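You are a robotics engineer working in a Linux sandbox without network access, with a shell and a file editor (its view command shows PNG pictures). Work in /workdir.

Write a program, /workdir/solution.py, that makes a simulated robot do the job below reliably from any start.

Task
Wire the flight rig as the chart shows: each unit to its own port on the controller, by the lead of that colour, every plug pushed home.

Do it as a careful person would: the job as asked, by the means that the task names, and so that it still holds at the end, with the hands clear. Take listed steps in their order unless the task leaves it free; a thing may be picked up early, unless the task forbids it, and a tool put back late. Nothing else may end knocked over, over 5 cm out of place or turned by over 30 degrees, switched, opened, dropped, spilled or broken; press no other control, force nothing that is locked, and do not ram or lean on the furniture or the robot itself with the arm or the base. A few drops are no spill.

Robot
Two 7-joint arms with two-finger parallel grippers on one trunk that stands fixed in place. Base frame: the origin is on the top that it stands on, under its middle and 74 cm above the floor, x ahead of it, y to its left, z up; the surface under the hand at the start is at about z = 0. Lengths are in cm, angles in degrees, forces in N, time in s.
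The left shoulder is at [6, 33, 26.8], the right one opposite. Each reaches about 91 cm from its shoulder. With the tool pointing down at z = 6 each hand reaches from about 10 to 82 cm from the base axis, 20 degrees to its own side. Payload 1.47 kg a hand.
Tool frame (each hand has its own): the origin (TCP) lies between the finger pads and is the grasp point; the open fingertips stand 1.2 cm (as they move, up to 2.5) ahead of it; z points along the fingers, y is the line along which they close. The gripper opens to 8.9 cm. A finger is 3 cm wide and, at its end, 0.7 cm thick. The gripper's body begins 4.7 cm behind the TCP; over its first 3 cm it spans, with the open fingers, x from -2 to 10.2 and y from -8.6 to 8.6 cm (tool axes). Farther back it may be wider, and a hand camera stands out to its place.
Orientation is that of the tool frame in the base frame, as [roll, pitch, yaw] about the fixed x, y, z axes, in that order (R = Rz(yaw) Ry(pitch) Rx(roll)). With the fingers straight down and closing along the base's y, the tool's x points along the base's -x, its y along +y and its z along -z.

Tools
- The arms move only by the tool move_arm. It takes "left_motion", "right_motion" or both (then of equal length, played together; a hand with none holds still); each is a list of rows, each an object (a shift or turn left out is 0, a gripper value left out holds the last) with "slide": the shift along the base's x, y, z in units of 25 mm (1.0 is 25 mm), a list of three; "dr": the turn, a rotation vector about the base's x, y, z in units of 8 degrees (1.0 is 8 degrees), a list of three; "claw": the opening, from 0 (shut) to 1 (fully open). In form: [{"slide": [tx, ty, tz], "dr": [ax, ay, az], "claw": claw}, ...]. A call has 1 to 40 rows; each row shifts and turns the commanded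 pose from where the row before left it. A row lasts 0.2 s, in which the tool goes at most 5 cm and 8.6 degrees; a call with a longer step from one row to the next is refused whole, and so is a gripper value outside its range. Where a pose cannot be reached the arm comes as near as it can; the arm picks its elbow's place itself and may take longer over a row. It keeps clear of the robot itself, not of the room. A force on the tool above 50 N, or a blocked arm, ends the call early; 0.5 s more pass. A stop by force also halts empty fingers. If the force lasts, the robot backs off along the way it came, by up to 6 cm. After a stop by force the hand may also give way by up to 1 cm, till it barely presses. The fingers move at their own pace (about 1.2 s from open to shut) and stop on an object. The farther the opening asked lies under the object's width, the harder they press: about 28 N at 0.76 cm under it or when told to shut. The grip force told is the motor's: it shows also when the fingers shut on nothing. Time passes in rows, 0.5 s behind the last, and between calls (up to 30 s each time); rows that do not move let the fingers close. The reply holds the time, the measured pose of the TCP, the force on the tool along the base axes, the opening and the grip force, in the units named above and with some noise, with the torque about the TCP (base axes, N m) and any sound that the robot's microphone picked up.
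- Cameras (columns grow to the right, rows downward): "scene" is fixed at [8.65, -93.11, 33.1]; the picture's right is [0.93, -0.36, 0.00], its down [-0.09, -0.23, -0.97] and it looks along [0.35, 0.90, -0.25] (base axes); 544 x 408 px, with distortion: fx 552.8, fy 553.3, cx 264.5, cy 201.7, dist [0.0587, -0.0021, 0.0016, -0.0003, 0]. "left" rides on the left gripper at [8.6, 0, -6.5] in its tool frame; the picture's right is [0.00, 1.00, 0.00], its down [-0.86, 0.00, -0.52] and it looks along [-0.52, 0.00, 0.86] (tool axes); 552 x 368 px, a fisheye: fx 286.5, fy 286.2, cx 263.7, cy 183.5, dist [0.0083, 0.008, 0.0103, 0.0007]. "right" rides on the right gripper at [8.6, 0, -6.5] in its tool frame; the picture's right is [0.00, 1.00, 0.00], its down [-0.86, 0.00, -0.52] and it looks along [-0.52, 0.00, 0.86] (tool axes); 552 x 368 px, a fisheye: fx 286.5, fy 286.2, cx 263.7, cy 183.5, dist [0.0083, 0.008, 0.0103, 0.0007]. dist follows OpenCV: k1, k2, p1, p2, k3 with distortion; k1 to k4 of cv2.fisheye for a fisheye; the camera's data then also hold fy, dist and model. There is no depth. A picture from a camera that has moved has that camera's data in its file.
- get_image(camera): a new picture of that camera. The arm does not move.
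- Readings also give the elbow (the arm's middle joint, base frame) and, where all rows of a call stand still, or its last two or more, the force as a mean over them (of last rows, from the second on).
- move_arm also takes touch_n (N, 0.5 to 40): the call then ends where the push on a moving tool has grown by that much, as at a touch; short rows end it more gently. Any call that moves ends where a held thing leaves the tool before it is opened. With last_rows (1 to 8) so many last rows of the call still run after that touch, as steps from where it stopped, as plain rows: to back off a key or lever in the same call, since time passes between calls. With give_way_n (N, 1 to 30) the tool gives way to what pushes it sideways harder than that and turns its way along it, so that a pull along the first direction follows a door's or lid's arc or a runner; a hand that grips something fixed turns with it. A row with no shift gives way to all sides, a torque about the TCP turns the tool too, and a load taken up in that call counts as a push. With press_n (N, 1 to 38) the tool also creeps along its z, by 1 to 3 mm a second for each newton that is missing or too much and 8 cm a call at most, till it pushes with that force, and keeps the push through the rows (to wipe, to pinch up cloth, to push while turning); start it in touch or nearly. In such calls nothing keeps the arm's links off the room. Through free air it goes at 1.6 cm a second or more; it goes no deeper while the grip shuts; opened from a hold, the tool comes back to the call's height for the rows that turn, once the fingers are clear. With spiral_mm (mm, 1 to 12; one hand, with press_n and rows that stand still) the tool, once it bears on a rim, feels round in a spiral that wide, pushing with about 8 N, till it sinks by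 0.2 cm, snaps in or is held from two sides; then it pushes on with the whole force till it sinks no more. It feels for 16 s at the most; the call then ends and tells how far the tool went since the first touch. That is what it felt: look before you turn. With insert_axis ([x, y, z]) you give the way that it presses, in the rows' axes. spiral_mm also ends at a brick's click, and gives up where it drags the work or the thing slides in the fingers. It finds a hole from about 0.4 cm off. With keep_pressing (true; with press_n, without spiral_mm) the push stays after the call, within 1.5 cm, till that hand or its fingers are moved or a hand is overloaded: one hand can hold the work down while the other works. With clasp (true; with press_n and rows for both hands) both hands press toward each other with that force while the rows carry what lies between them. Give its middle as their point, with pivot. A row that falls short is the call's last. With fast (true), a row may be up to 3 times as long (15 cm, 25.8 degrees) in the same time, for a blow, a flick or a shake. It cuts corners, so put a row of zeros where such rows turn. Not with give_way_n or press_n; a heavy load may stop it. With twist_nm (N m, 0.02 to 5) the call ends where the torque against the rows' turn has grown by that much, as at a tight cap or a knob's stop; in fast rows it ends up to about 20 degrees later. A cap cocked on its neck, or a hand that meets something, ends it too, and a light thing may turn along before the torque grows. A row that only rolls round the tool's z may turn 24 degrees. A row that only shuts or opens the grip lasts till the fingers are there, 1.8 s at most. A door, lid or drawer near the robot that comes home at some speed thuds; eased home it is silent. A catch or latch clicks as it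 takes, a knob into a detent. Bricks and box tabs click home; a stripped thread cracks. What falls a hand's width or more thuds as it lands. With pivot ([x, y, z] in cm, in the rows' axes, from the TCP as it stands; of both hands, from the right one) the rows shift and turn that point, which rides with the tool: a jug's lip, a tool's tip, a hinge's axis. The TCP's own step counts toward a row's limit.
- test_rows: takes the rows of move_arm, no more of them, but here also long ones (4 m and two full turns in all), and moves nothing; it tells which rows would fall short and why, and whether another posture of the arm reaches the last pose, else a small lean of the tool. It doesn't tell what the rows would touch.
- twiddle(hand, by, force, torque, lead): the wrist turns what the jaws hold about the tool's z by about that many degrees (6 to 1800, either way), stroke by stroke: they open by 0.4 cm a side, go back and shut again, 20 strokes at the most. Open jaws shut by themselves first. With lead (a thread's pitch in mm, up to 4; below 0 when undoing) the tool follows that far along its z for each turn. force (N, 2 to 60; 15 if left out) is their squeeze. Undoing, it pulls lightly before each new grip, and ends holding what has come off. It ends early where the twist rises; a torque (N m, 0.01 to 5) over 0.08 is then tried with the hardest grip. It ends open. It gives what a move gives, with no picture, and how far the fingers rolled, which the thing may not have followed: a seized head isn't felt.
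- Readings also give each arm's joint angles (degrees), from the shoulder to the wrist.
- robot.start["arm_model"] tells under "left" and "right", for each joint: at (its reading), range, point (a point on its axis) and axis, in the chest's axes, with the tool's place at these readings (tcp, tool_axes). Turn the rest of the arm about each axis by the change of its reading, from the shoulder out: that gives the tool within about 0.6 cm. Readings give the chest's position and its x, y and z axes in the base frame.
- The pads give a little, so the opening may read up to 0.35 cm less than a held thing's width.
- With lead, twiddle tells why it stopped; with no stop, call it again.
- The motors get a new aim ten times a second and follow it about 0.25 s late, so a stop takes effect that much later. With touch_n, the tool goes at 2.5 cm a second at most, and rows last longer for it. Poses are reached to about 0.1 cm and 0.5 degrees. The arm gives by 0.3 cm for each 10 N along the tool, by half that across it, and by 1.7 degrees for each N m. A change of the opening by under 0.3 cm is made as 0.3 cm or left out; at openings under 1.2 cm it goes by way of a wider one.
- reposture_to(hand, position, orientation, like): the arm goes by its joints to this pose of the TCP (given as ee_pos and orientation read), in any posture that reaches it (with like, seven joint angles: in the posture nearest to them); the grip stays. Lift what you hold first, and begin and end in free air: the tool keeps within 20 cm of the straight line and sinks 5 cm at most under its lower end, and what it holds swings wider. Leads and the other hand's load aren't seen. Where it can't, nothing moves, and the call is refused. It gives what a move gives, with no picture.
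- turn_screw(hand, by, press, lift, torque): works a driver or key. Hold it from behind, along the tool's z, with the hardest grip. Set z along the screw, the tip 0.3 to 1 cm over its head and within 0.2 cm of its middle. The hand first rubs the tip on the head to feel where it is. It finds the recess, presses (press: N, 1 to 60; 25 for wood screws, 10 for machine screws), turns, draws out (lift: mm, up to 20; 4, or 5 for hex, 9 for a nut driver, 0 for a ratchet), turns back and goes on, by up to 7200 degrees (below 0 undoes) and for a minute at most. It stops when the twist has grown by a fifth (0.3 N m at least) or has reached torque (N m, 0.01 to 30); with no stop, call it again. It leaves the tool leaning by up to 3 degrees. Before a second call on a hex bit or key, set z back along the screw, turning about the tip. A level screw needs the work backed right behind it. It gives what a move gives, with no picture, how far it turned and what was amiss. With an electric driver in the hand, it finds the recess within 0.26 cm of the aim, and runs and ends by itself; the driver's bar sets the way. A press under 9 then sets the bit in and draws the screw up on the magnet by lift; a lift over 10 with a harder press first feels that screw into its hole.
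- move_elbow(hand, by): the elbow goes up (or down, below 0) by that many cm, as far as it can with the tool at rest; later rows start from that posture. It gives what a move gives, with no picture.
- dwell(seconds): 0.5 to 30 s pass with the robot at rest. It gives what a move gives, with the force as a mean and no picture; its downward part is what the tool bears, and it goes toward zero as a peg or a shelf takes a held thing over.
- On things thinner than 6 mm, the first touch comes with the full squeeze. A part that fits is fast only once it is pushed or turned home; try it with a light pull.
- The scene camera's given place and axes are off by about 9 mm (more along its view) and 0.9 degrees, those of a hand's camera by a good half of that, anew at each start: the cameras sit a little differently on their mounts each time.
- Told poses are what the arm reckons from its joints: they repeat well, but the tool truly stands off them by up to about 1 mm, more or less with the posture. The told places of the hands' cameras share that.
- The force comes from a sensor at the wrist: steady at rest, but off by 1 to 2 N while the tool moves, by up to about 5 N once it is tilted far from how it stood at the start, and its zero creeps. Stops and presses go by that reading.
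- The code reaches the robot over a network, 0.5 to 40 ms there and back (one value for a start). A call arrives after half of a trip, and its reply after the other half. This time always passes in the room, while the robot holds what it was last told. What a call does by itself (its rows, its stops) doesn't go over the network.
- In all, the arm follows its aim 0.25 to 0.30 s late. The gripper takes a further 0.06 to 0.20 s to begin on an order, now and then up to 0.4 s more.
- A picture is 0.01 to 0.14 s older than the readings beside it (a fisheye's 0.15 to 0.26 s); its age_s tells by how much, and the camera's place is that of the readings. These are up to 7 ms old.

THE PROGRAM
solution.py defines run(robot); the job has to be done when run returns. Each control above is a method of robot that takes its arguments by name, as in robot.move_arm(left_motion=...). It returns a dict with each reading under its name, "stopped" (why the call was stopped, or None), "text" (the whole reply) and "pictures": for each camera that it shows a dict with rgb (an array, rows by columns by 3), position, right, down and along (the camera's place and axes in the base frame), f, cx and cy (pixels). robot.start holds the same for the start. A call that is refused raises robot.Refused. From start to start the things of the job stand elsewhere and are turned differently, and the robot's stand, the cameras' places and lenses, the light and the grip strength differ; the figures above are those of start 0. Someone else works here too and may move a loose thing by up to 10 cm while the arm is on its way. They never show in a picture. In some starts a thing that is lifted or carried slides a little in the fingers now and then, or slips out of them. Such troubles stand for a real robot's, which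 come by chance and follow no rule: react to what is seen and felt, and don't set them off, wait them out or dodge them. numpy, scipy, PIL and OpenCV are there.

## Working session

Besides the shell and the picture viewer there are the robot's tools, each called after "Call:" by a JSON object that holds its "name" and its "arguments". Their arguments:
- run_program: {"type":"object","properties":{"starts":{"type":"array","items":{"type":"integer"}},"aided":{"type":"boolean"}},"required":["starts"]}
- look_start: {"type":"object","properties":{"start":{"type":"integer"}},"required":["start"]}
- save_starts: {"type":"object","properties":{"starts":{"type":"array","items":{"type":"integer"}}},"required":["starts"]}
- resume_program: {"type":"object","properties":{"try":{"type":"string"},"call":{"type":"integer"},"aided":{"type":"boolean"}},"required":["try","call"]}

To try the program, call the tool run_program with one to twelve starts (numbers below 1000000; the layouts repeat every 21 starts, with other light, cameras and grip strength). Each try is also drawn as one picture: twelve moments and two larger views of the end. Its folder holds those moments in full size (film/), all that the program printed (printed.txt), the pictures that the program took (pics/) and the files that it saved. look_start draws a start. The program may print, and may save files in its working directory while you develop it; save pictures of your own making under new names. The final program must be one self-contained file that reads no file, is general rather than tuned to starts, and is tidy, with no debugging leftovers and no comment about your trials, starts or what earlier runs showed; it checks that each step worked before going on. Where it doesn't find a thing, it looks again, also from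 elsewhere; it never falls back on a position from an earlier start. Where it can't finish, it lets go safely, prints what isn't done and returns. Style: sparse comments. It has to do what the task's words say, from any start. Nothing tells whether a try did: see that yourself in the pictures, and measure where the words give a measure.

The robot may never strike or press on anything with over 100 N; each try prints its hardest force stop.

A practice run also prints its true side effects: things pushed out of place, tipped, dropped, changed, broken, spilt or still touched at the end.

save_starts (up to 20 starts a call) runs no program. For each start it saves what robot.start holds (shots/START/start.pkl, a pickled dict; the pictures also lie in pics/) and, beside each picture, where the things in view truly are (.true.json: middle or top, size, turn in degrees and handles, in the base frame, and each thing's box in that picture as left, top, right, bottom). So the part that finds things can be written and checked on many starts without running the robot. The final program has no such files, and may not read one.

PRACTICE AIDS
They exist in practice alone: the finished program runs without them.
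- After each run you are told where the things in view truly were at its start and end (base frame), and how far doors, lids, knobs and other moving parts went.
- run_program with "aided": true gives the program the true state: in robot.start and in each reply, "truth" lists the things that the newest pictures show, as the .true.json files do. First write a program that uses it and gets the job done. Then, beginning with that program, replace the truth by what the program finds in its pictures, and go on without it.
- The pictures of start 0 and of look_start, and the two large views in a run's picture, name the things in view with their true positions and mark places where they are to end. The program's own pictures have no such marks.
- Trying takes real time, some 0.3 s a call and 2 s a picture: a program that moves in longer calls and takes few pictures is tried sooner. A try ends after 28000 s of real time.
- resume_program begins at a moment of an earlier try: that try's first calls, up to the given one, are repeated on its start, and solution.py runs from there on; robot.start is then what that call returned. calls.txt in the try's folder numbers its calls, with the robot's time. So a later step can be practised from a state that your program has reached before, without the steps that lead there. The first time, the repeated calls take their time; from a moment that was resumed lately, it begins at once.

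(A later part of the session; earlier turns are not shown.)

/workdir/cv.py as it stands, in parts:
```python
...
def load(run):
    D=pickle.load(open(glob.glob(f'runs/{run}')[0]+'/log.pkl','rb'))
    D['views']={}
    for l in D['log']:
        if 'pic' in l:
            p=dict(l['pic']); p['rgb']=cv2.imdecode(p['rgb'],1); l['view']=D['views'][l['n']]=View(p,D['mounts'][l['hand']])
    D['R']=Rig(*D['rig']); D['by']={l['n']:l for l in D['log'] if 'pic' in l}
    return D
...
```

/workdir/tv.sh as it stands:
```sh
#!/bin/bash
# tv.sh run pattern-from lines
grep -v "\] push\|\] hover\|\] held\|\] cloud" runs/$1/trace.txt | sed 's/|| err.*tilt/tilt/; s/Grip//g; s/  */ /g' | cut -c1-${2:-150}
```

Call:
{"name": "run_program", "arguments": {"starts": [67,70,72,73,74,75,76,77,78,79], "aided": true}}

```text
start 67: the program ran to its end; ended at 1823 s after 1359 calls; force stops 0; side effects: none; picture: runs/021_start67/film.png
truly, at the start (base frame, cm): red rig lead middle [23.7, 24.4, 0.2]; red plug middle [34.1, 32.2, 0.7], turned -78.0 degrees; red plug middle [36.3, 21.4, 0.7], turned -78.0 degrees; yellow rig lead middle [28.8, 8.4, 0.2]; yellow plug middle [41.5, 11.9, 0.7], turned -99.0 degrees; yellow plug middle [39.7, 1.0, 0.7], turned -100.0 degrees; blue rig lead middle [20.9, -6.4, 0.2]; blue plug middle [33.4, -9.9, 0.6], turned -81.0 degrees; blue plug middle [31.5, 0.8, 0.6], turned -82.0 degrees; green rig lead middle [21.8, -18.8, 0.2]; green plug middle [29.9, -29.0, 0.7], turned -117.0 degrees; green plug middle [34.9, -19.2, 0.7], turned -117.0 degrees; orange rig lead middle [26.9, -35.5, 0.2]; orange plug middle [33.3, -47.0, 0.7], turned -126.0 degrees; orange plug middle [39.8, -38.1, 0.7], turned -126.0 degrees; wiring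 chart middle [65.1, -5.5, 13.3], turned -94.0 degrees
truly, at the end (base frame, cm): red rig lead middle [31.5, 12.5, 2.2]; red plug middle [42.6, 21.5, 4.5], turned -90.0 degrees; red plug middle [42.6, 3.8, 4.5], turned -90.0 degrees; yellow rig lead middle [31.2, 5.8, 2.1]; yellow plug middle [42.9, 11.5, 4.5], turned -90.0 degrees; yellow plug middle [42.8, 0.0, 4.5], turned -90.0 degrees; blue rig lead middle [31.3, -11.4, 2.1]; blue plug middle [42.5, -18.5, 4.5], turned -90.0 degrees; blue plug middle [42.6, -3.8, 4.5], turned -90.0 degrees; green rig lead middle [31.8, -17.6, 2.0]; green plug middle [42.8, -27.0, 4.5], turned -90.0 degrees; green plug middle [42.8, -7.6, 4.5], turned -90.0 degrees; orange rig lead middle [30.0, -31.0, 2.0]; orange plug middle [42.8, -35.5, 4.5], turned -90.0 degrees; orange plug middle [40.0, -26.7, 5.4], turned -99.0 degrees; wiring chart middle [65.1, -5.5, 13.3], turned -94.0 degrees
Not wired: ELEV, aileron
the blue plug was pushed away | TESTDROP | the orange plug isn't where it was | TESTDROP | TESTDROP | the orange plug isn't where it was | the orange plug isn't where it was | the orange plug isn't where it was | the orange plug isn't where it was | the orange plug isn't where it was | the orange plug isn't where it was | the or
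asides 0, pops 0, tugs 1, slides 2, home 8, setbacks 36, calls 1359, pics 372, cpu 79, wall 1889

start 70: the program ran to its end; ended at 1107 s after 724 calls; force stops 0; side effects: none; picture: runs/021_start70/film.png
truly, at the start (base frame, cm): red rig lead middle [16.2, 13.8, 0.2]; red plug middle [25.0, 23.4, 0.7], turned -68.0 degrees; red plug middle [29.2, 13.2, 0.7], turned -68.0 degrees; yellow rig lead middle [27.7, 11.8, 0.3]; yellow plug middle [36.4, 21.6, 0.7], turned -66.0 degrees; yellow plug middle [40.9, 11.5, 0.7], turned -66.0 degrees; blue rig lead middle [27.0, -10.2, 0.3]; blue plug middle [40.0, -10.5, 0.6], turned -66.0 degrees; blue plug middle [35.5, -0.4, 0.6], turned -66.0 degrees; green rig lead middle [17.2, -18.2, 0.3]; green plug middle [28.9, -24.4, 0.7], turned -93.0 degrees; green plug middle [29.4, -13.3, 0.7], turned -92.0 degrees; orange rig lead middle [16.9, -19.9, 0.2]; orange plug middle [25.9, -29.4, 0.7], turned -114.0 degrees; orange plug middle [30.2, -19.3, 0.7], turned -111.0 degrees; wiring chart middle [65.4, -4.4, 13.3], turned -91.0 degrees
truly, at the end (base frame, cm): red rig lead middle [31.5, 17.8, 2.1]; red plug middle [42.6, 26.5, 4.5], turned -90.0 degrees; red plug middle [42.6, 8.8, 4.5], turned -90.0 degrees; yellow rig lead middle [31.2, 10.7, 2.2]; yellow plug middle [42.8, 16.5, 4.5], turned -90.0 degrees; yellow plug middle [42.9, 5.0, 4.5], turned -90.0 degrees; blue rig lead middle [31.3, -6.1, 2.2]; blue plug middle [42.6, -13.5, 4.5], turned -90.0 degrees; blue plug middle [42.6, 1.2, 4.5], turned -90.0 degrees; green rig lead middle [31.9, -13.7, 2.4]; green plug middle [42.8, -22.0, 4.6], turned -90.0 degrees; green plug middle [42.8, -2.6, 4.5], turned -90.0 degrees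; orange rig lead middle [32.6, -17.1, 2.5]; orange plug middle [42.8, -30.5, 4.5], turned -91.0 degrees; orange plug middle [42.8, -6.4, 4.5], turned -90.0 degrees; wiring chart middle [65.4, -4.4, 13.3], turned -91.0 degrees
All ten plugs are home.
TESTHALF 0.93 | the yellow plug isn't in RADIO | TESTDROP | TESTDROP | TESTDROP
asides 0, pops 0, tugs 1, slides 2, home 10, setbacks 5, calls 724, pics 142, cpu 51, wall 1243

start 72: the program ran to its end; ended at 1215 s after 782 calls; force stops 0; side effects: none; picture: runs/021_start72/film.png
truly, at the start (base frame, cm): red rig lead middle [25.3, 29.9, 0.2]; red plug middle [36.2, 36.9, 0.7], turned -82.0 degrees; red plug middle [37.7, 26.0, 0.7], turned -82.0 degrees; yellow rig lead middle [17.3, 9.2, 0.3]; yellow plug middle [30.4, 10.1, 0.7], turned -111.0 degrees; yellow plug middle [26.5, -0.2, 0.7], turned -112.0 degrees; blue rig lead middle [22.1, -5.0, 0.3]; blue plug middle [35.1, -5.2, 0.6], turned -67.0 degrees; blue plug middle [30.5, 4.7, 0.6], turned -65.0 degrees; green rig lead middle [19.6, -16.0, 0.3]; green plug middle [31.6, -21.8, 0.7], turned -91.0 degrees; green plug middle [31.4, -10.9, 0.7], turned -95.0 degrees; orange rig lead middle [28.4, -34.1, 0.2]; orange plug middle [36.7, -44.3, 0.7], turned -116.0 degrees; orange plug middle [41.5, -34.5, 0.7], turned -116.0 degrees; wiring chart middle [66.7, -12.3, 13.3], turned -91.0 degrees
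truly, at the end (base frame, cm): red rig lead middle [31.5, 17.4, 2.2]; red plug middle [42.6, 26.5, 4.5], turned -90.0 degrees; red plug middle [42.6, 8.8, 4.5], turned -90.0 degrees; yellow rig lead middle [31.2, 10.9, 2.1]; yellow plug middle [42.8, 16.5, 4.5], turned -90.0 degrees; yellow plug middle [42.8, 5.0, 4.5], turned -90.0 degrees; blue rig lead middle [31.3, -6.5, 2.3]; blue plug middle [42.6, -13.5, 4.5], turned -90.0 degrees; blue plug middle [42.6, 1.2, 4.5], turned -90.0 degrees; green rig lead middle [31.7, -11.9, 2.1]; green plug middle [42.8, -22.0, 4.5], turned -90.0 degrees; green plug middle [42.8, -2.6, 4.5], turned -90.0 degrees; orange rig lead middle [32.3, -18.5, 2.4]; orange plug middle [42.8, -30.5, 4.5], turned -90.0 degrees; orange plug middle [42.8, -6.4, 4.5], turned -90.0 degrees; wiring chart middle [66.7, -12.3, 13.3], turned -91.0 degrees
All ten plugs are home.
TESTDROP | TESTDROP | the blue plug was pushed away | TESTHALF 0.78 | TESTDROP
asides 1, pops 0, tugs 2, slides 4, home 10, setbacks 6, calls 782, pics 155, cpu 55, wall 1295

start 73: the program ran to its end; ended at 1186 s after 781 calls; force stops 0; side effects: none; picture: runs/021_start73/film.png
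truly, at the start (base frame, cm): red rig lead middle [28.2, 29.9, 0.2]; red plug middle [37.1, 39.5, 0.7], turned -67.0 degrees; red plug middle [41.1, 29.3, 0.7], turned -70.0 degrees; yellow rig lead middle [25.7, 19.4, 0.4]; yellow plug middle [38.2, 23.2, 0.7], turned -100.0 degrees; yellow plug middle [36.9, 12.3, 0.7], turned -99.0 degrees; blue rig lead middle [26.8, -3.2, 0.2]; blue plug middle [40.1, -5.9, 0.6], turned -70.0 degrees; blue plug middle [36.4, 4.4, 0.6], turned -70.0 degrees; green rig lead middle [16.8, -14.3, 0.2]; green plug middle [28.5, -20.2, 0.7], turned -92.0 degrees; green plug middle [28.9, -9.2, 0.7], turned -92.0 degrees; orange rig lead middle [27.3, -38.0, 0.2]; orange plug middle [40.1, -41.0, 0.7], turned -78.0 degrees; orange plug middle [37.8, -30.2, 0.7], turned -78.0 degrees; wiring chart middle [64.5, 1.9, 13.3], turned -89.0 degrees
truly, at the end (base frame, cm): red rig lead middle [31.5, 17.8, 2.3]; red plug middle [42.6, 26.5, 4.5], turned -90.0 degrees; red plug middle [42.6, 8.8, 4.5], turned -90.0 degrees; yellow rig lead middle [31.2, 11.0, 2.1]; yellow plug middle [42.8, 16.5, 4.5], turned -90.0 degrees; yellow plug middle [42.8, 5.0, 4.5], turned -90.0 degrees; blue rig lead middle [31.4, -5.0, 2.2]; blue plug middle [42.6, -13.5, 4.5], turned -90.0 degrees; blue plug middle [42.6, 1.2, 4.5], turned -90.0 degrees; green rig lead middle [31.7, -12.4, 2.1]; green plug middle [42.8, -22.0, 4.5], turned -90.0 degrees; green plug middle [42.8, -2.6, 4.5], turned -90.0 degrees; orange rig lead middle [32.3, -18.3, 2.4]; orange plug middle [42.8, -30.5, 4.5], turned -90.0 degrees; orange plug middle [42.8, -6.4, 4.5], turned -90.0 degrees
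All ten plugs are home.
TESTDROP | TESTDROP | TESTDROP
asides 0, pops 0, tugs 4, slides 1, home 10, setbacks 7, calls 781, pics 158, cpu 51, wall 1203

start 74: the program ran to its end; ended at 1254 s after 821 calls; force stops 0; side effects: none; picture: runs/021_start74/film.png
truly, at the start (base frame, cm): red rig lead middle [33.9, 37.1, 0.2]; red plug middle [46.8, 36.4, 0.7], turned -118.0 degrees; red plug middle [41.6, 26.7, 0.7], turned -118.0 degrees; yellow rig lead middle [19.9, 20.0, 0.2]; yellow plug middle [33.0, 19.4, 0.7], turned -117.0 degrees; yellow plug middle [27.9, 9.6, 0.7], turned -117.0 degrees; blue rig lead middle [27.6, -12.1, 0.2]; blue plug middle [40.5, -10.9, 0.6], turned -59.0 degrees; blue plug middle [34.9, -1.5, 0.6], turned -59.0 degrees; green rig lead middle [18.2, -14.4, 0.3]; green plug middle [31.4, -14.8, 0.7], turned -69.0 degrees; green plug middle [27.0, -4.8, 0.7], turned -67.0 degrees; orange rig lead middle [22.5, -33.3, 0.2]; orange plug middle [32.2, -42.3, 0.7], turned -108.0 degrees; orange plug middle [35.5, -31.8, 0.7], turned -108.0 degrees; wiring chart middle [65.3, 1.7, 13.3], turned -86.0 degrees
truly, at the end (base frame, cm): red rig lead middle [31.5, 17.5, 2.2]; red plug middle [42.6, 26.5, 4.5], turned -90.0 degrees; red plug middle [42.6, 8.8, 4.5], turned -90.0 degrees; yellow rig lead middle [31.2, 10.9, 2.1]; yellow plug middle [42.9, 16.5, 4.5], turned -90.0 degrees; yellow plug middle [42.8, 5.0, 4.5], turned -90.0 degrees; blue rig lead middle [31.3, -6.5, 2.2]; blue plug middle [42.6, -13.5, 4.5], turned -90.0 degrees; blue plug middle [42.6, 1.2, 4.5], turned -90.0 degrees; green rig lead middle [31.7, -11.8, 2.1]; green plug middle [42.8, -22.0, 4.5], turned -90.0 degrees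; green plug middle [42.8, -2.6, 4.5], turned -90.0 degrees; orange rig lead middle [32.3, -18.6, 2.4]; orange plug middle [42.8, -30.5, 4.5], turned -90.0 degrees; orange plug middle [42.8, -6.4, 4.5], turned -90.0 degrees
All ten plugs are home.
TESTHALF 0.91 | the green plug isn't in aileron | TESTDROP | TESTDROP | TESTDROP
asides 0, pops 0, tugs 4, slides 3, home 10, setbacks 8, calls 821, pics 165, cpu 55, wall 1387

start 75: the program ran to its end; ended at 1142 s after 725 calls; force stops 0; side effects: none; picture: runs/021_start75/film.png
truly, at the start (base frame, cm): red rig lead middle [29.2, 35.7, 0.2]; red plug middle [39.9, 43.0, 0.7], turned -81.0 degrees; red plug middle [41.6, 32.1, 0.7], turned -81.0 degrees; yellow rig lead middle [15.2, 13.9, 0.2]; yellow plug middle [28.0, 16.8, 0.7], turned -102.0 degrees; yellow plug middle [25.7, 6.0, 0.7], turned -103.0 degrees; blue rig lead middle [29.1, 3.8, 0.2]; blue plug middle [41.4, -0.2, 0.6], turned -83.0 degrees; blue plug middle [40.1, 10.7, 0.6], turned -83.0 degrees; green rig lead middle [24.1, -4.8, 0.3]; green plug middle [37.1, -6.5, 0.7], turned -73.0 degrees; green plug middle [33.7, 3.9, 0.7], turned -72.0 degrees; orange rig lead middle [14.6, -13.2, 0.3]; orange plug middle [23.0, -23.0, 0.7], turned -117.0 degrees; orange plug middle [27.8, -13.5, 0.7], turned -111.0 degrees; wiring chart middle [65.3, 0.6, 13.3], turned -96.0 degrees
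truly, at the end (base frame, cm): red rig lead middle [31.5, 22.7, 2.2]; red plug middle [42.6, 31.5, 4.5], turned -90.0 degrees; red plug middle [42.6, 13.8, 4.5], turned -90.0 degrees; yellow rig lead middle [31.2, 16.1, 2.1]; yellow plug middle [42.9, 21.5, 4.5], turned -90.0 degrees; yellow plug middle [42.9, 10.0, 4.5], turned -90.0 degrees; blue rig lead middle [31.4, -1.0, 2.1]; blue plug middle [42.6, -8.5, 4.5], turned -90.0 degrees; blue plug middle [42.6, 6.2, 4.5], turned -90.0 degrees; green rig lead middle [31.7, -7.4, 2.2]; green plug middle [42.8, -17.0, 4.5], turned -90.0 degrees; green plug middle [42.8, 2.4, 4.5], turned -90.0 degrees; orange rig lead middle [32.3, -13.5, 2.3]; orange plug middle [42.8, -25.5, 4.5], turned -90.0 degrees; orange plug middle [42.8, -1.4, 4.5], turned -90.0 degrees
All ten plugs are home.
TESTDROP | TESTDROP | TESTHALF 0.67 | TESTDROP
asides 1, pops 0, tugs 1, slides 2, home 10, setbacks 4, calls 725, pics 138, cpu 48, wall 1213

start 76: the program ran to its end; ended at 2311 s after 2173 calls; force stops 0; side effects: pressed on wall door with the arm or base; picture: runs/021_start76/film.png
truly, at the start (base frame, cm): red rig lead middle [17.9, 17.9, 0.2]; red plug middle [26.4, 27.6, 0.7], turned -66.0 degrees; red plug middle [30.8, 17.5, 0.7], turned -66.0 degrees; yellow rig lead middle [18.8, -1.8, 0.3]; yellow plug middle [27.3, 8.3, 0.7], turned -65.0 degrees; yellow plug middle [32.0, -1.9, 0.7], turned -65.0 degrees; blue rig lead middle [24.9, -6.4, 0.3]; blue plug middle [31.4, -17.4, 0.6], turned -125.0 degrees; blue plug middle [37.8, -8.4, 0.6], turned -125.0 degrees; green rig lead middle [26.1, -34.5, 0.3]; green plug middle [39.2, -34.1, 0.7], turned -64.0 degrees; green plug middle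 [34.3, -24.3, 0.7], turned -63.0 degrees; orange rig lead middle [28.2, -44.4, 0.3]; orange plug middle [38.7, -52.3, 0.7], turned -103.0 degrees; orange plug middle [41.1, -41.6, 0.7], turned -102.0 degrees; wiring chart middle [63.8, -17.8, 13.3], turned -92.0 degrees
truly, at the end (base frame, cm): red rig lead middle [31.5, 7.9, 2.2]; red plug middle [42.6, 16.5, 4.5], turned -90.0 degrees; red plug middle [42.6, -1.2, 4.5], turned -90.0 degrees; yellow rig lead middle [26.1, 1.8, 1.1]; yellow plug middle [42.8, 6.5, 4.5], turned -89.0 degrees; yellow plug middle [29.9, -9.8, 0.7], turned -121.0 degrees; blue rig lead middle [31.6, -14.6, 1.9]; blue plug middle [42.6, -23.5, 4.5], turned -90.0 degrees; blue plug middle [42.6, -8.8, 4.5], turned -90.0 degrees; green rig lead middle [33.8, -21.0, 2.6]; green plug middle [42.8, -31.9, 4.5], turned -92.0 degrees; green plug middle [42.8, -12.6, 4.5], turned -90.0 degrees; orange rig lead middle [33.4, -29.2, 2.8]; orange plug middle [42.8, -40.5, 4.5], turned -90.0 degrees; orange plug middle [42.8, -16.4, 4.5], turned -90.0 degrees; wiring chart middle [63.8, -17.8, 13.3], turned -92.0 degrees
Not wired: RADIO
TESTDROP | the fingers missed the yellow lead | the fingers missed the yellow lead | the yellow plug is out of reach | the yellow plug is out of reach | the yellow lead is out of reach | the yellow plug is out of reach | the yellow plug is out of reach | the yellow lead is out of reach | the yellow plug is out of reach | the yel
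asides 0, pops 0, tugs 15, slides 3, home 9, setbacks 48, calls 2173, pics 377, cpu 139, wall 2352

start 77: the program ran to its end; ended at 1212 s after 806 calls; force stops 0; side effects: none; picture: runs/021_start77/film.png
truly, at the start (base frame, cm): red rig lead middle [20.2, 17.0, 0.3]; red plug middle [30.6, 24.5, 0.7], turned -77.0 degrees; red plug middle [32.8, 14.0, 0.7], turned -82.0 degrees; yellow rig lead middle [17.9, 7.6, 0.3]; yellow plug middle [30.3, 9.1, 0.7], turned -108.0 degrees; yellow plug middle [28.2, -1.1, 0.7], turned -107.0 degrees; blue rig lead middle [28.7, -5.2, 0.5]; blue plug middle [40.8, -8.6, 0.6], turned -82.0 degrees; blue plug middle [39.2, 2.3, 0.6], turned -82.0 degrees; green rig lead middle [19.2, -19.0, 0.2]; green plug middle [32.0, -21.7, 0.7], turned -75.0 degrees; green plug middle [29.5, -10.9, 0.7], turned -77.0 degrees; orange rig lead middle [26.6, -24.9, 0.3]; orange plug middle [38.1, -31.5, 0.7], turned -95.0 degrees; orange plug middle [38.8, -20.5, 0.7], turned -93.0 degrees; wiring chart middle [64.3, -2.0, 13.3], turned -89.0 degrees
truly, at the end (base frame, cm): red rig lead middle [31.5, 17.5, 2.2]; red plug middle [42.6, 26.5, 4.5], turned -90.0 degrees; red plug middle [42.6, 8.8, 4.5], turned -90.0 degrees; yellow rig lead middle [31.3, 9.7, 2.2]; yellow plug middle [42.9, 16.5, 4.5], turned -90.0 degrees; yellow plug middle [42.9, 5.0, 4.5], turned -90.0 degrees; blue rig lead middle [31.8, -4.4, 2.4]; blue plug middle [42.6, -13.5, 4.5], turned -91.0 degrees; blue plug middle [42.6, 1.2, 4.5], turned -90.0 degrees; green rig lead middle [31.7, -12.4, 2.1]; green plug middle [42.8, -22.0, 4.5], turned -90.0 degrees; green plug middle [42.8, -2.6, 4.5], turned -90.0 degrees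; orange rig lead middle [32.3, -18.4, 2.4]; orange plug middle [42.8, -30.5, 4.5], turned -90.0 degrees; orange plug middle [42.8, -6.4, 4.5], turned -90.0 degrees; wiring chart middle [64.3, -2.0, 13.3], turned -89.0 degrees
All ten plugs are home.
TESTDROP | TESTHALF 0.65 | the red plug isn't in battery | TESTDROP | TESTDROP | the right hand didn't get there: stopped in row 14 (
asides 2, pops 0, tugs 1, slides 3, home 10, setbacks 6, calls 806, pics 158, cpu 58, wall 1343

start 78: the program ran to its end; ended at 1243 s after 801 calls; force stops 0; side effects: none; picture: runs/021_start78/film.png
truly, at the start (base frame, cm): red rig lead middle [31.3, 40.7, 0.2]; red plug middle [44.3, 40.3, 0.7], turned -117.0 degrees; red plug middle [39.3, 30.5, 0.7], turned -117.0 degrees; yellow rig lead middle [17.2, -3.8, 0.3]; yellow plug middle [23.3, 7.9, 0.7], turned -53.0 degrees; yellow plug middle [30.0, -0.9, 0.7], turned -53.0 degrees; blue rig lead middle [27.2, 2.7, 0.2]; blue plug middle [40.0, 4.6, 0.6], turned -57.0 degrees; blue plug middle [33.9, 13.8, 0.6], turned -57.0 degrees; green rig lead middle [19.7, -21.3, 0.3]; green plug middle [32.6, -23.3, 0.7], turned -74.0 degrees; green plug middle [29.6, -12.7, 0.7], turned -74.0 degrees; orange rig lead middle [28.6, -25.7, 0.2]; orange plug middle [41.2, -29.3, 0.7], turned -81.0 degrees; orange plug middle [39.5, -18.4, 0.7], turned -81.0 degrees; wiring chart middle [64.5, 6.1, 13.3], turned -94.0 degrees
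truly, at the end (base frame, cm): red rig lead middle [31.8, 16.4, 2.1]; red plug middle [42.6, 26.5, 4.5], turned -90.0 degrees; red plug middle [42.6, 8.8, 4.5], turned -89.0 degrees; yellow rig lead middle [31.2, 11.0, 2.1]; yellow plug middle [42.9, 16.5, 4.5], turned -90.0 degrees; yellow plug middle [42.9, 5.0, 4.5], turned -90.0 degrees; blue rig lead middle [31.3, -6.5, 2.1]; blue plug middle [42.6, -13.5, 4.5], turned -90.0 degrees; blue plug middle [42.6, 1.2, 4.5], turned -90.0 degrees; green rig lead middle [31.7, -12.5, 2.1]; green plug middle [42.8, -22.0, 4.5], turned -90.0 degrees; green plug middle [42.8, -2.6, 4.5], turned -90.0 degrees; orange rig lead middle [32.4, -18.4, 2.1]; orange plug middle [42.8, -30.5, 4.5], turned -90.0 degrees; orange plug middle [42.8, -6.5, 4.5], turned -89.0 degrees; wiring chart middle [64.5, 6.1, 13.3], turned -94.0 degrees
All ten plugs are home.
TESTDROP | TESTDROP | TESTDROP | TESTHALF 0.60 | the blue plug isn't in AIR | no room to take hold of the blue lead
asides 0, pops 0, tugs 2, slides 3, home 10, setbacks 8, calls 801, pics 158, cpu 55, wall 1450

start 79: the program ran to its end; ended at 1414 s after 912 calls; force stops 0; side effects: none; picture: runs/021_start79/film.png
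truly, at the start (base frame, cm): red rig lead middle [27.5, 34.1, 0.2]; red plug middle [39.4, 39.1, 0.7], turned -93.0 degrees; red plug middle [38.9, 28.1, 0.7], turned -93.0 degrees; yellow rig lead middle [17.5, 7.0, 0.3]; yellow plug middle [30.0, 11.3, 0.7], turned -96.0 degrees; yellow plug middle [28.7, -0.1, 0.7], turned -97.0 degrees; blue rig lead middle [28.4, 6.9, 0.2]; blue plug middle [40.6, 2.4, 0.6], turned -85.0 degrees; blue plug middle [39.6, 13.4, 0.6], turned -85.0 degrees; green rig lead middle [17.8, -10.3, 0.2]; green plug middle [30.1, -14.7, 0.7], turned -85.0 degrees; green plug middle [29.2, -3.7, 0.7], turned -85.0 degrees; orange rig lead middle [25.9, -23.0, 0.2]; orange plug middle [34.2, -33.1, 0.7], turned -116.0 degrees; orange plug middle [39.0, -23.2, 0.7], turned -116.0 degrees; wiring chart middle [65.3, -2.4, 13.3], turned -96.0 degrees
truly, at the end (base frame, cm): red rig lead middle [31.6, 17.8, 2.1]; red plug middle [42.6, 26.5, 4.5], turned -90.0 degrees; red plug middle [42.6, 8.8, 4.5], turned -90.0 degrees; yellow rig lead middle [31.3, 9.6, 2.2]; yellow plug middle [42.8, 16.5, 4.5], turned -90.0 degrees; yellow plug middle [42.9, 5.0, 4.5], turned -90.0 degrees; blue rig lead middle [31.6, -3.6, 2.3]; blue plug middle [42.4, -13.3, 4.5], turned -97.0 degrees; blue plug middle [42.6, 1.2, 4.4], turned -90.0 degrees; green rig lead middle [31.8, -12.4, 2.0]; green plug middle [42.8, -22.0, 4.5], turned -90.0 degrees; green plug middle [42.8, -2.6, 4.5], turned -90.0 degrees; orange rig lead middle [32.3, -18.4, 2.4]; orange plug middle [42.8, -30.5, 4.5], turned -90.0 degrees; orange plug middle [42.8, -6.4, 4.5], turned -90.0 degrees
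All ten plugs are home.
the yellow plug isn't where it was | TESTHALF 0.69 | the red plug isn't in POWER | TESTDROP | TESTDROP | something is in the way of the left hand's fingers | TESTDROP
asides 1, pops 0, tugs 3, slides 4, home 10, setbacks 9, calls 912, pics 177, cpu 63, wall 1711
```

```bash
cd /workdir && ./tv.sh 021_start76 200 | grep -v "\] seat\|\] grip\|order" | sed -n '8,50p'; echo; ./tv.sh 021_start79 170 | grep -v "\] grip\|order" | tail -42
```

```text
[c88 p27] survey green [ 39.09 -34.12 0.59] 26.49 1.86 1.31 0.87 tilt 90
[c88 p27] plan aileron ([ 38.62 -34.34 2.66] 26 2.6) ([ 38.62 -34.34 2.66] 26 2.6) 0.00 
[c138 p35] survey blue [ 31.54 -17.28 0.48] -34.82 0.07 1.23 0.91 tilt 90
[c138 p35] plan airspeed ([ 31.11 -17. 2.66] -35 2.7) ([ 31.11 -17. 2.66] -35 2.7) 0.00 
[c181 p43] survey green [ 34.2 -24.23 0.61] 25.96 1.41 1.03 0.87 tilt 90
[c181 p43] plan AIL ([ 33.39 -24.62 2.66] 26 2.6) ([ 33.39 -24.62 2.66] 26 2.6) 1.65 
[c230 p50] survey blue [38.15 -8.12 0.46] -41.78 -0.02 2.99 0.91 tilt 90
[c230 p50] plan AIR ([37.76 -7.79 2.66] -42 2.7) ([37.76 -7.79 2.66] -42 2.7) 0.00 
[c272 p57] survey yellow [27.14 8.31 0.69] 28.84 0.25 0.00 0.90 tilt 90
[c272 p57] plan receiver ([26.7 8.07 2.66] 29 2.3) ([26.7 8.07 2.66] 29 2.3) 0.00 
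[c321 p65] survey yellow [34.98 -7.02 0.84] 26.04 -7.99 -0.00 0.89 tilt 81
[c321 p65] plan RADIO ([36.43 -6.32 2.98] 26 2.0) ([34.18 -7.42 2.98] 26 2.0) 0.00 
[c332 p67] slid [-0.25 -0.18 0.04] 7.16 0.90 tilt 80
[c339 p67] DROP RADIO 1.40 [39.07 -4.94 8.42]
[c339 p67] setback TESTDROP
[c355 p72] survey red [30.8 17.62 0.66] 23.83 0.48 0.00 0.90 tilt 90
[c355 p72] plan POWER ([30.35 17.42 2.66] 24 2.3) ([30.35 17.42 2.66] 24 2.3) 0.00 
[c403 p80] survey red [26.68 27.25 0.69] 72.82 0.74 0.00 0.89 tilt 90
[c403 p80] plan battery ([27.5 26.48 3.99] 73 0.0) ([26.54 26.78 2.66] 73 2.3) 0.00 
[c414 p82] slid [ 0.03 -0.03 0. ] -0.16 0.94 tilt 90
[c448 p88] survey orange [ 40.68 -40.27 0.54] -47.31 -0.30 -1.09 0.91 tilt 90
[c448 p88] plan ELEV None None 
[c448 p88] tug ([ 38.11 -37.45 2.61] -49 1.3) ([ 38.11 -37.45 2.61] -49 1.3) [-2.62 3.02 -0. ]
[c456 p88] tug width 0.28
[c474 p93] survey orange [ 38.27 -37.08 0.51] -49.90 -0.65 3.21 0.91 tilt 90
[c474 p93] plan ELEV ([ 38.03 -36.86 2.66] -50 2.6) ([ 38.03 -36.86 2.66] -50 2.6) 0.00 
[c520 p101] survey orange [ 36.92 -47.72 0.53] -60.33 -0.23 2.16 0.91 tilt 90
[c520 p101] plan elevator ([ 37.5 -46.79 3.99] -61 0.0) ([ 36.63 -47.29 2.66] -61 2.6) 0.00 
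[c531 p103] slid [-0.01 0.05 0. ] -0.25 0.93 tilt 90
[c566 p109] survey yellow [40.47 -5.11 0.9 ] 26.21 -11.20 0.00 0.91 tilt 78
[c566 p109] plan RADIO None None 
[c566 p109] tug ([35.33 -6.3 4.7 ] 20 0.0) ([35.67 -7.24 2.9 ] 20 1.3) [-9.04 4.27 -0. ]
[c578 p109] tug width 0.00
[c578 p109] setback the fingers missed the yellow lead
[c608 p117] survey yellow [40.57 -5.69 0.85] 23.25 -8.72 0.00 0.91 tilt 80
[c608 p117] plan RADIO None None 
[c608 p117] tug ([35.52 -7.1 4.52] 16 0.0) ([35.66 -7.58 2.66] 16 1.3) [-8.76 4.82 -0. ]
[c617 p117] STOP stopped in row 7 (right hand): the force on the tool changed by as much as was asked; the (array([35.73, -7.6 , 2.89]), [-0.3, -0.1, 1.2])
[c618 p117] tug width 0.00
[c618 p117] setback the fingers missed the yellow lead
[c648 p125] survey yellow [40.63 -6.26 0.81] 18.61 -8.36 0.00 0.91 tilt 80
[c648 p125] plan RADIO None None 
[c648 p125] tug ([25.2 -7.59 2.61] -51 1.3) ([25.2 -7.59 2.61] -51 1.3) [-5.7 4.07 -0. ]

[c538 p112] tug width 0.30
[c568 p120] survey red [38.11 10.13 0.67] -27.64 0.82 0.00 0.92 tilt 90
[c568 p120] plan POWER ([37.68 10.36 2.66] -28 2.3) ([37.68 10.36 2.66] -28 2.3) 0.00 
[c599 p123] seat POWER 0.04 0.93 tilt 90
[c610 p127] survey yellow [34.72 -2.62 0.7 ] -28.78 0.97 0.00 0.91 tilt 90
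[c610 p127] plan RADIO ([34.29 -2.38 2.66] -29 2.3) ([34.29 -2.38 2.66] -29 2.3) 0.00 
[c617 p128] STOP stopped in row 13 (left hand): the force on the tool changed by as much as was asked; the (array([34.47, -2.4 , 3.28]), [0.3, 0.4, 1.5])
[c617 p128] setback something is in the way of the left hand's fingers
[c634 p133] survey green [ 38.94 -17.18 0.67] 6.27 2.26 4.39 0.83 tilt 90
[c634 p133] plan aileron ([ 38.05 -17.28 2.97] 6 2.6) ([ 38.05 -17.28 2.97] 6 2.6) 0.00 
[c672 p136] seat aileron 0.10 0.91 tilt 90
[c685 p141] survey green [29.53 -3.05 0.64] 30.32 1.54 1.27 0.86 tilt 90
[c685 p141] plan AIL ([29.34 -3.73 3.99] 30 0.0) ([29.09 -3.3 2.66] 30 2.6) 3.99 
[c696 p143] slid [-0. 0.03 0. ] 0.22 0.92 tilt 90
[c704 p143] DROP AIL 1.11 [39.5 -2.54 8.46]
[c704 p143] setback TESTDROP
[c719 p148] survey green [40.95 -2.83 0.83] 15.39 -6.02 6.00 0.83 tilt 83
[c719 p148] plan AIL None None 
[c719 p148] tug ([32.52 -5.2 2.61] 17 1.3) ([32.52 -5.2 2.61] 17 1.3) [-10.52 -3.21 -0. ]
[c726 p148] tug width 0.27
[c728 p148] STOP stopped in row 18 (right hand): the force on the tool changed by as much as was asked; the (array([24.73, -7.7 , 3.17]), [2.6, -0.6, -0.3])
[c756 p156] survey green [33.11 -4.94 0.78] 31.82 -4.88 -1.58 0.85 tilt 84
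[c756 p156] plan AIL ([32.88 -5.09 2.66] 32 2.6) ([32.88 -5.09 2.66] 32 2.6) 0.00 
[c798 p158] STOP stopped in row 8 (right hand): the force on the tool changed by as much as was asked; the (array([42. , -2.6 , 6.52]), [0.8, -0.3, -0.4])
[c803 p159] seat AIL -0.48 0.90 tilt 92
[c805 p160] seat AIL -0.45 0.84 tilt 92
[c807 p161] seat AIL -0.45 0.84 tilt 92
[c859 p169] survey yellow [29.89 -4.33 0.7 ] -62.70 0.37 0.00 0.89 tilt 90
[c859 p169] plan RADIO ([30.38 -3.07 3.99] -63 0.0) ([29.49 -3.53 2.97] -63 2.3) 5.37 
[c870 p171] slid [0. 0.05 0. ] -0.05 0.93 tilt 90
[c872 p171] STOP stopped in row 15 (left hand): the force on the tool changed by as much as was asked; the (array([27.27, 0.93, 3.12]), [-0.1, 0.6, 0.8])
[c900 p173] seat RADIO 0.06 0.93 tilt 90
[c902 p174] seat battery -0.06 0.91 tilt 90
[c902 p174] seat receiver -0.03 0.92 tilt 90
[c904 p175] seat POWER 0.06 0.93 tilt 90
[c904 p175] seat RADIO 0.05 0.93 tilt 90
[c904 p175] seat AIR 0.01 0.92 tilt 92
[c907 p176] seat AIL 0.02 0.84 tilt 92
[c907 p176] seat ELEV 0.03 0.92 tilt 90
[c907 p176] seat airspeed -0.05 0.89 tilt 89
[c909 p177] seat aileron 0.15 0.88 tilt 90
[c909 p177] seat elevator 0.11 0.92 tilt 90
```

```bash
cd /workdir && ./tv.sh 021_start76 220 | grep -v "\] seat\|\] grip\|order" | sed -n '51,84p'; echo; grep -n "\] push" runs/021_start79/trace.txt | awk -F'[][]' '{print}' | grep "c7[89]\|c80" | cut -c1-100; python3 - <<'EOF'
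import pickle,numpy as np
np.set_printoptions(precision=1,suppress=True,linewidth=200)
D=pickle.load(open('/workdir/runs/021_start79/log.pkl','rb')); last=None
for l in D['log']:
    if 'pic' in l and l['truth']:
        t=[t for t in l['truth'] if t['name']=='blue plug' and t['centre'][1]<-12 and t['centre'][2]>4]
        if t and (last is None or abs(t[0]['yaw']-last)>1): last=t[0]['yaw']; print(l['n'],l['call'],t[0]['centre'],last)
D=pickle.load(open('/workdir/runs/021_start76/log.pkl','rb'))
for l in D['log']:
    if 'pic' in l and 124<l['n']<160 and l['n']%2: r=l['read']; h=l['hand']; print(l['n'],l['call'],h,r.get(h+'_ee_pos'),r.get(h+'_joint angles'),r.get(h+'_elbow'))
EOF
```

```text
[c655 p125] tug width 0.32
[c687 p133] survey yellow [35.02 -7.25 0.7 ] 10.66 -3.27 0.00 0.91 tilt 85
[c687 p133] plan RADIO None None 
[c687 p133] tug ([24.92 -7.1 2.61] -18 1.3) ([24.92 -7.1 2.61] -18 1.3) [-4.75 1.55 -0. ]
[c694 p133] tug width 0.24
[c740 p141] survey yellow [29.86 -9.54 0.58] -29.16 -2.43 -0.00 0.89 tilt 90
[c740 p141] plan RADIO ([ 31.55 -10.57 2.66] -30 2.0) ([29.39 -9.31 2.66] -30 2.0) 0.00 
[c745 p141] setback the yellow plug is out of reach
[c789 p149] survey yellow [30.03 -9.43 0.29] -29.49 -1.50 0.00 0.89 tilt 90
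[c789 p149] plan RADIO ([ 31.77 -10.42 2.32] -29 2.0) ([29.6 -9.19 2.32] -29 2.0) 0.00 
[c794 p149] setback the yellow plug is out of reach
[c837 p157] survey yellow [29.86 -9.52 0.6 ] -28.98 -2.90 0.00 0.88 tilt 90
[c837 p157] plan RADIO None None 
[c837 p157] tug ([25.92 -5.78 3.41] -31 0.0) ([25.42 -6.64 2.61] -31 1.3) [-2. 7.75 -0. ]
[c842 p157] setback the yellow lead is out of reach
[c886 p165] survey yellow [29.83 -9.52 0.6 ] -29.16 -2.66 0.00 0.89 tilt 90
[c886 p165] plan RADIO ([ 31.96 -10.81 2.66] -30 2.3) ([29.38 -9.29 2.66] -30 2.3) 0.00 
[c891 p165] setback the yellow plug is out of reach
[c935 p173] survey yellow [29.81 -9.57 0.6 ] -28.60 -3.65 -0.00 0.87 tilt 90
[c935 p173] plan RADIO ([ 31.94 -10.84 2.66] -30 2.0) ([29.35 -9.33 2.66] -30 2.0) 0.00 
[c940 p173] setback the yellow plug is out of reach
[c984 p181] survey yellow [29.91 -9.49 0.48] -28.90 -2.94 0.00 0.89 tilt 90
[c984 p181] plan RADIO None None 
[c984 p181] tug ([26.13 -6.41 3.35] -28 0.0) ([25.89 -6.85 2.61] -28 1.3) [-2. 6.71 -0. ]
[c989 p181] setback the yellow lead is out of reach
[c1033 p189] survey yellow [29.85 -9.54 0.61] -29.60 -1.63 -0.00 0.89 tilt 90
[c1033 p189] plan RADIO ([ 31.98 -10.82 2.66] -30 2.3) ([29.39 -9.3 2.66] -30 2.3) 0.00 
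[c1038 p189] setback the yellow plug is out of reach
[c1082 p197] survey yellow [29.97 -9.46 0.45] -28.53 -4.00 0.00 0.87 tilt 90
[c1082 p197] plan RADIO ([ 32.01 -10.78 2.66] -31 2.0) ([29.43 -9.26 2.66] -31 2.0) 0.00 
[c1087 p197] setback the yellow plug is out of reach
[c1130 p205] survey yellow [29.89 -9.5 0.49] -28.89 -3.04 0.00 0.89 tilt 90
[c1130 p205] plan RADIO None None 
[c1130 p205] tug ([25.55 -5.49 3.34] -32 0.0) ([25.02 -6.34 2.61] -32 1.3) [-1.97 8.78 -0. ]

254:[c780 p158] push 0.72 [-7.9  -1.72  0.8 ] [ 0.95 -0.09  0.07] False
255:[c781 p158] push 0.66 [-10.    -0.92   0.8 ] [ 1.   -0.06  0.06] False
256:[c782 p158] push 0.63 [-9.4   0.68 -1.2 ] [ 1.03 -0.04  0.07] False
257:[c783 p158] push 0.48 [-10.2    0.08   1.1 ] [ 1.18 -0.07  0.06] False
258:[c784 p158] push 0.48 [-12.7   -0.43   0.7 ] [ 1.19 -0.07  0.07] False
259:[c785 p158] push 0.48 [-14.8   -1.53   0.8 ] [ 1.19 -0.07  0.07] False
260:[c786 p158] push 0.47 [-16.4   -1.03   1.4 ] [ 1.19 -0.07  0.06] False
261:[c787 p158] push 0.47 [-18.7   -0.54   1.9 ] [ 1.2  -0.08  0.07] False
262:[c788 p158] push 0.47 [-20.5   -1.64   0.1 ] [ 1.2  -0.07  0.06] False
263:[c789 p158] push 0.45 [-21.9   -0.74   0.6 ] [ 1.22 -0.07  0.06] False
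264:[c790 p158] push 0.45 [-24.1   -2.05   1.5 ] [ 1.22 -0.05  0.02] False
265:[c791 p158] push 0.43 [-26.7   -1.85   2.  ] [ 1.24 -0.04  0.02] False
266:[c792 p158] push 0.40 [-27.7   -0.56   0.  ] [ 1.26 -0.07  0.01] False
267:[c793 p158] push 0.36 [-30.7   -0.96   2.  ] [ 1.31 -0.04  0.03] False
268:[c794 p158] push 0.32 [-29.9   -0.16  -0.7 ] [ 1.34 -0.05  0.  ] False
269:[c795 p158] push 0.30 [-32.    -0.56  -1.3 ] [ 1.36 -0.04  0.  ] False
270:[c796 p158] push 0.22 [-33.9   -0.47   1.5 ] [ 1.45 -0.06 -0.01] False
35 126 [40.4, -13.5, 4.5] -90.0
149 733 [42.5, -13.3, 4.6] -95.0
172 876 [42.4, -13.3, 4.6] -97.0
125 648 right [42.21, -2.34, 10.89] [54.8, 63.6, -48.9, 61.9, -131.3, -92.4, 9.8] [25.19, -12.61, 36.8]
127 667 right [24.56, -16.36, 10.81] [88.9, 34.8, -73.1, 131.8, -139.4, -69.2, -13.4] [11.38, -15.1, 50.0]
129 675 right [24.57, 1.7, 10.69] [90.7, 50.4, -60.9, 101.8, -125.3, -82.0, 9.2] [10.3, -8.8, 43.5]
131 680 right [30.52, -15.3, 13.43] [109.8, 27.9, -91.2, 131.6, -144.6, -54.8, -4.0] [6.3, -18.39, 52.8]
133 687 right [37.53, -3.33, 10.76] [64.9, 57.2, -53.7, 81.4, -130.5, -87.8, 3.3] [21.0, -11.01, 40.1]
135 706 right [21.57, -18.7, 10.78] [171.3, -12.3, -139.5, 135.8, -175.4, -53.8, 29.0] [16.51, -31.2, 54.59]
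137 719 right [22.88, -11.58, 12.7] [176.5, -18.0, -134.7, 125.4, -175.1, -56.3, 39.2] [18.79, -30.01, 53.51]
139 728 right [26.47, -16.77, 13.05] [166.6, -2.1, -132.6, 134.0, -176.1, -49.0, 31.6] [11.4, -30.3, 56.0]
141 740 right [27.73, -15.19, 13.2] [172.9, -9.5, -139.9, 127.8, -175.7, -52.3, 30.7] [15.09, -30.69, 55.01]
143 755 right [21.56, -18.66, 10.76] [171.9, -12.1, -139.7, 135.8, -175.6, -53.7, 29.4] [16.5, -31.09, 54.6]
145 768 right [22.9, -11.64, 12.72] [176.5, -17.9, -134.9, 125.5, -174.8, -56.3, 39.0] [18.69, -30.02, 53.49]
147 777 right [26.46, -16.77, 13.01] [166.4, -1.5, -132.6, 134.5, -175.5, -48.5, 30.5] [11.1, -30.3, 56.0]
149 789 right [26.81, -16.64, 13.0] [166.3, -3.5, -132.6, 133.1, -176.5, -49.3, 31.2] [12.1, -30.51, 55.81]
151 804 right [21.51, -18.6, 10.75] [171.2, -12.3, -139.1, 135.8, -175.6, -53.7, 29.7] [16.49, -31.1, 54.59]
153 817 right [22.88, -11.63, 12.7] [176.2, -17.9, -134.5, 125.6, -174.9, -56.2, 39.1] [18.71, -30.12, 53.6]
155 825 right [26.48, -16.87, 13.01] [166.3, -1.7, -132.5, 134.4, -175.9, -48.7, 31.1] [11.2, -30.3, 56.01]
157 837 right [27.8, -15.11, 13.19] [175.3, -9.7, -142.0, 127.4, -175.8, -52.6, 30.4] [15.28, -30.5, 55.01]
159 852 right [21.55, -18.58, 10.76] [172.1, -12.4, -140.1, 135.6, -175.4, -53.9, 29.4] [16.59, -31.11, 54.51]
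```

```bash
cd /workdir && grep -h "STOP" runs/021_start77/trace.txt | cut -c1-220; head -c 600 runs/021_start76/calls.txt; echo; python3 - <<'EOF'
import pickle,glob,numpy as np
np.set_printoptions(precision=1,suppress=True,linewidth=200)
D=pickle.load(open('/workdir/runs/021_start76/log.pkl','rb'))
for h in('left','right'):
    E=np.array([[l['n'],*l['read'][h+'_elbow'],*l['read'][h+'_joint angles']] for l in D['log'] if 'pic' in l and l['hand']==h])
    print(h,E.min(0),E.max(0)); print(E[E[:,1].argmin()],E[np.abs(E[:,2]).argmax()])
for h in('left','right'):
    E=[]
    for f in glob.glob('/workdir/runs/01[56]_*/log.pkl'):
        E+=[[*l['read'][h+'_elbow'],*l['read'][h+'_joint angles']] for l in pickle.load(open(f,'rb'))['log'] if 'pic' in l and l['hand']==h]
    E=np.array(E); print('normal',h,E.min(0),E.max(0))
s=pickle.load(open('/workdir/shots/13/start.pkl','rb')); print([j['range'] for j in s['arm_model']['right']['joints']] if 'joints' in s['arm_model']['right'] else s['arm_model']['right'].keys())
EOF
grep -c . runs/021_start76/trace.txt; grep "STOP\|NOTE" runs/021_start76/trace.txt | cut -c1-250 | sed 's/[0-9.-]\+/N/g' | sort | uniq -c | sort -rn | head -8
```

```text
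[c511 p108] STOP stopped in row 14 (right hand): the held thing left the tool; the commanded pose is now th (array([35.02, -8.02,  8.8 ]), [-0.4, 0.0, -0.1])
1 4.2 s move_arm
2 6.5 s reposture_to
3 7.5 s reposture_to
4 8.6 s reposture_to
5 11.7 s move_arm
6 20.3 s reposture_to
7 22.6 s move_arm
8 22.6 s get_image
9 25.2 s move_arm
10 28.3 s reposture_to
11 30.8 s move_arm
12 30.9 s get_image
13 34.0 s move_arm
14 35.4 s move_arm
15 35.4 s get_image
16 36.6 s move_arm
17 38.9 s move_arm
18 39.0 s get_image
19 41.1 s move_arm
20 41.1 s get_image
21 43.9 s move_arm
22 44.0 s get_image
23 46.1 s move_arm
24 46.1 s get_image
25 48.5 s move_arm
26 49.9 s move_arm
27 49.9 s get_image
28 51.1 s move_arm
29 53.0 s move_arm
30 54.4 s move_arm
31 54.4 s get_i
left [   1.    -4.8    4.5   34.3   42.4  -44.7 -119.1   72.5 -159.1  -85.5 -107.8] [374.   21.6  47.6  55.1 125.   74.5 -41.1 160.7 -62.3  10.7  44.6]
[   1.    -4.8   47.6   50.4   42.4  -44.7  -41.1  159.7  -62.3   10.7 -107.8] [   1.    -4.8   47.6   50.4   42.4  -44.7  -41.1  159.7  -62.3   10.7 -107.8]
right [   2.    -5.   -34.1   35.8   11.3  -18.2 -149.5   57.3 -176.5  -93.7  -71.5] [ 377.    31.7   -8.8   56.3  176.5   65.2  -43.9  152.  -120.7  -20.7   41.3]
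[   2.    -5.   -15.1   47.9  134.3   48.8 -116.9  141.6 -130.2  -50.9  -12.6] [  99.    21.   -34.1   52.5   14.9   25.3  -69.8  120.  -150.   -54.6  -71.5]
normal left [  -5.4    4.3   31.2   11.2    2.6 -131.1   26.7 -173.3  -95.9  -63.5] [  31.3   34.3   56.2  135.1   74.8   -4.4  160.9 -111.4  -21.3   64. ]
normal right [  -5.3  -34.    30.4   11.4    3.7 -146.4   26.9 -175.9  -95.9  -70.6] [  31.6   -5.3   56.3  135.1   73.    11.1  159.8 -108.6  -20.9   66.2]
dict_keys(['at', 'range', 'point', 'axis', 'slides', 'tcp', 'tool_axes'])
374
      2 [cN pN] STOP stopped in row N (left hand): the arm was blocked (forearm on something outside); the comm (array([N, N, N]), [N, N, N])
      2 [cN pN] STOP stopped (left hand): the arm was blocked (forearm on something outside); the commanded pos
      1 [cN pN] STOP stopped in row N (right hand): the force on the tool changed by as much as was asked; the  (array([N, N ,  N]), [N, N, N])
      1 [cN pN] STOP stopped (left hand): the arm was blocked; the commanded pose is now the measured one
```

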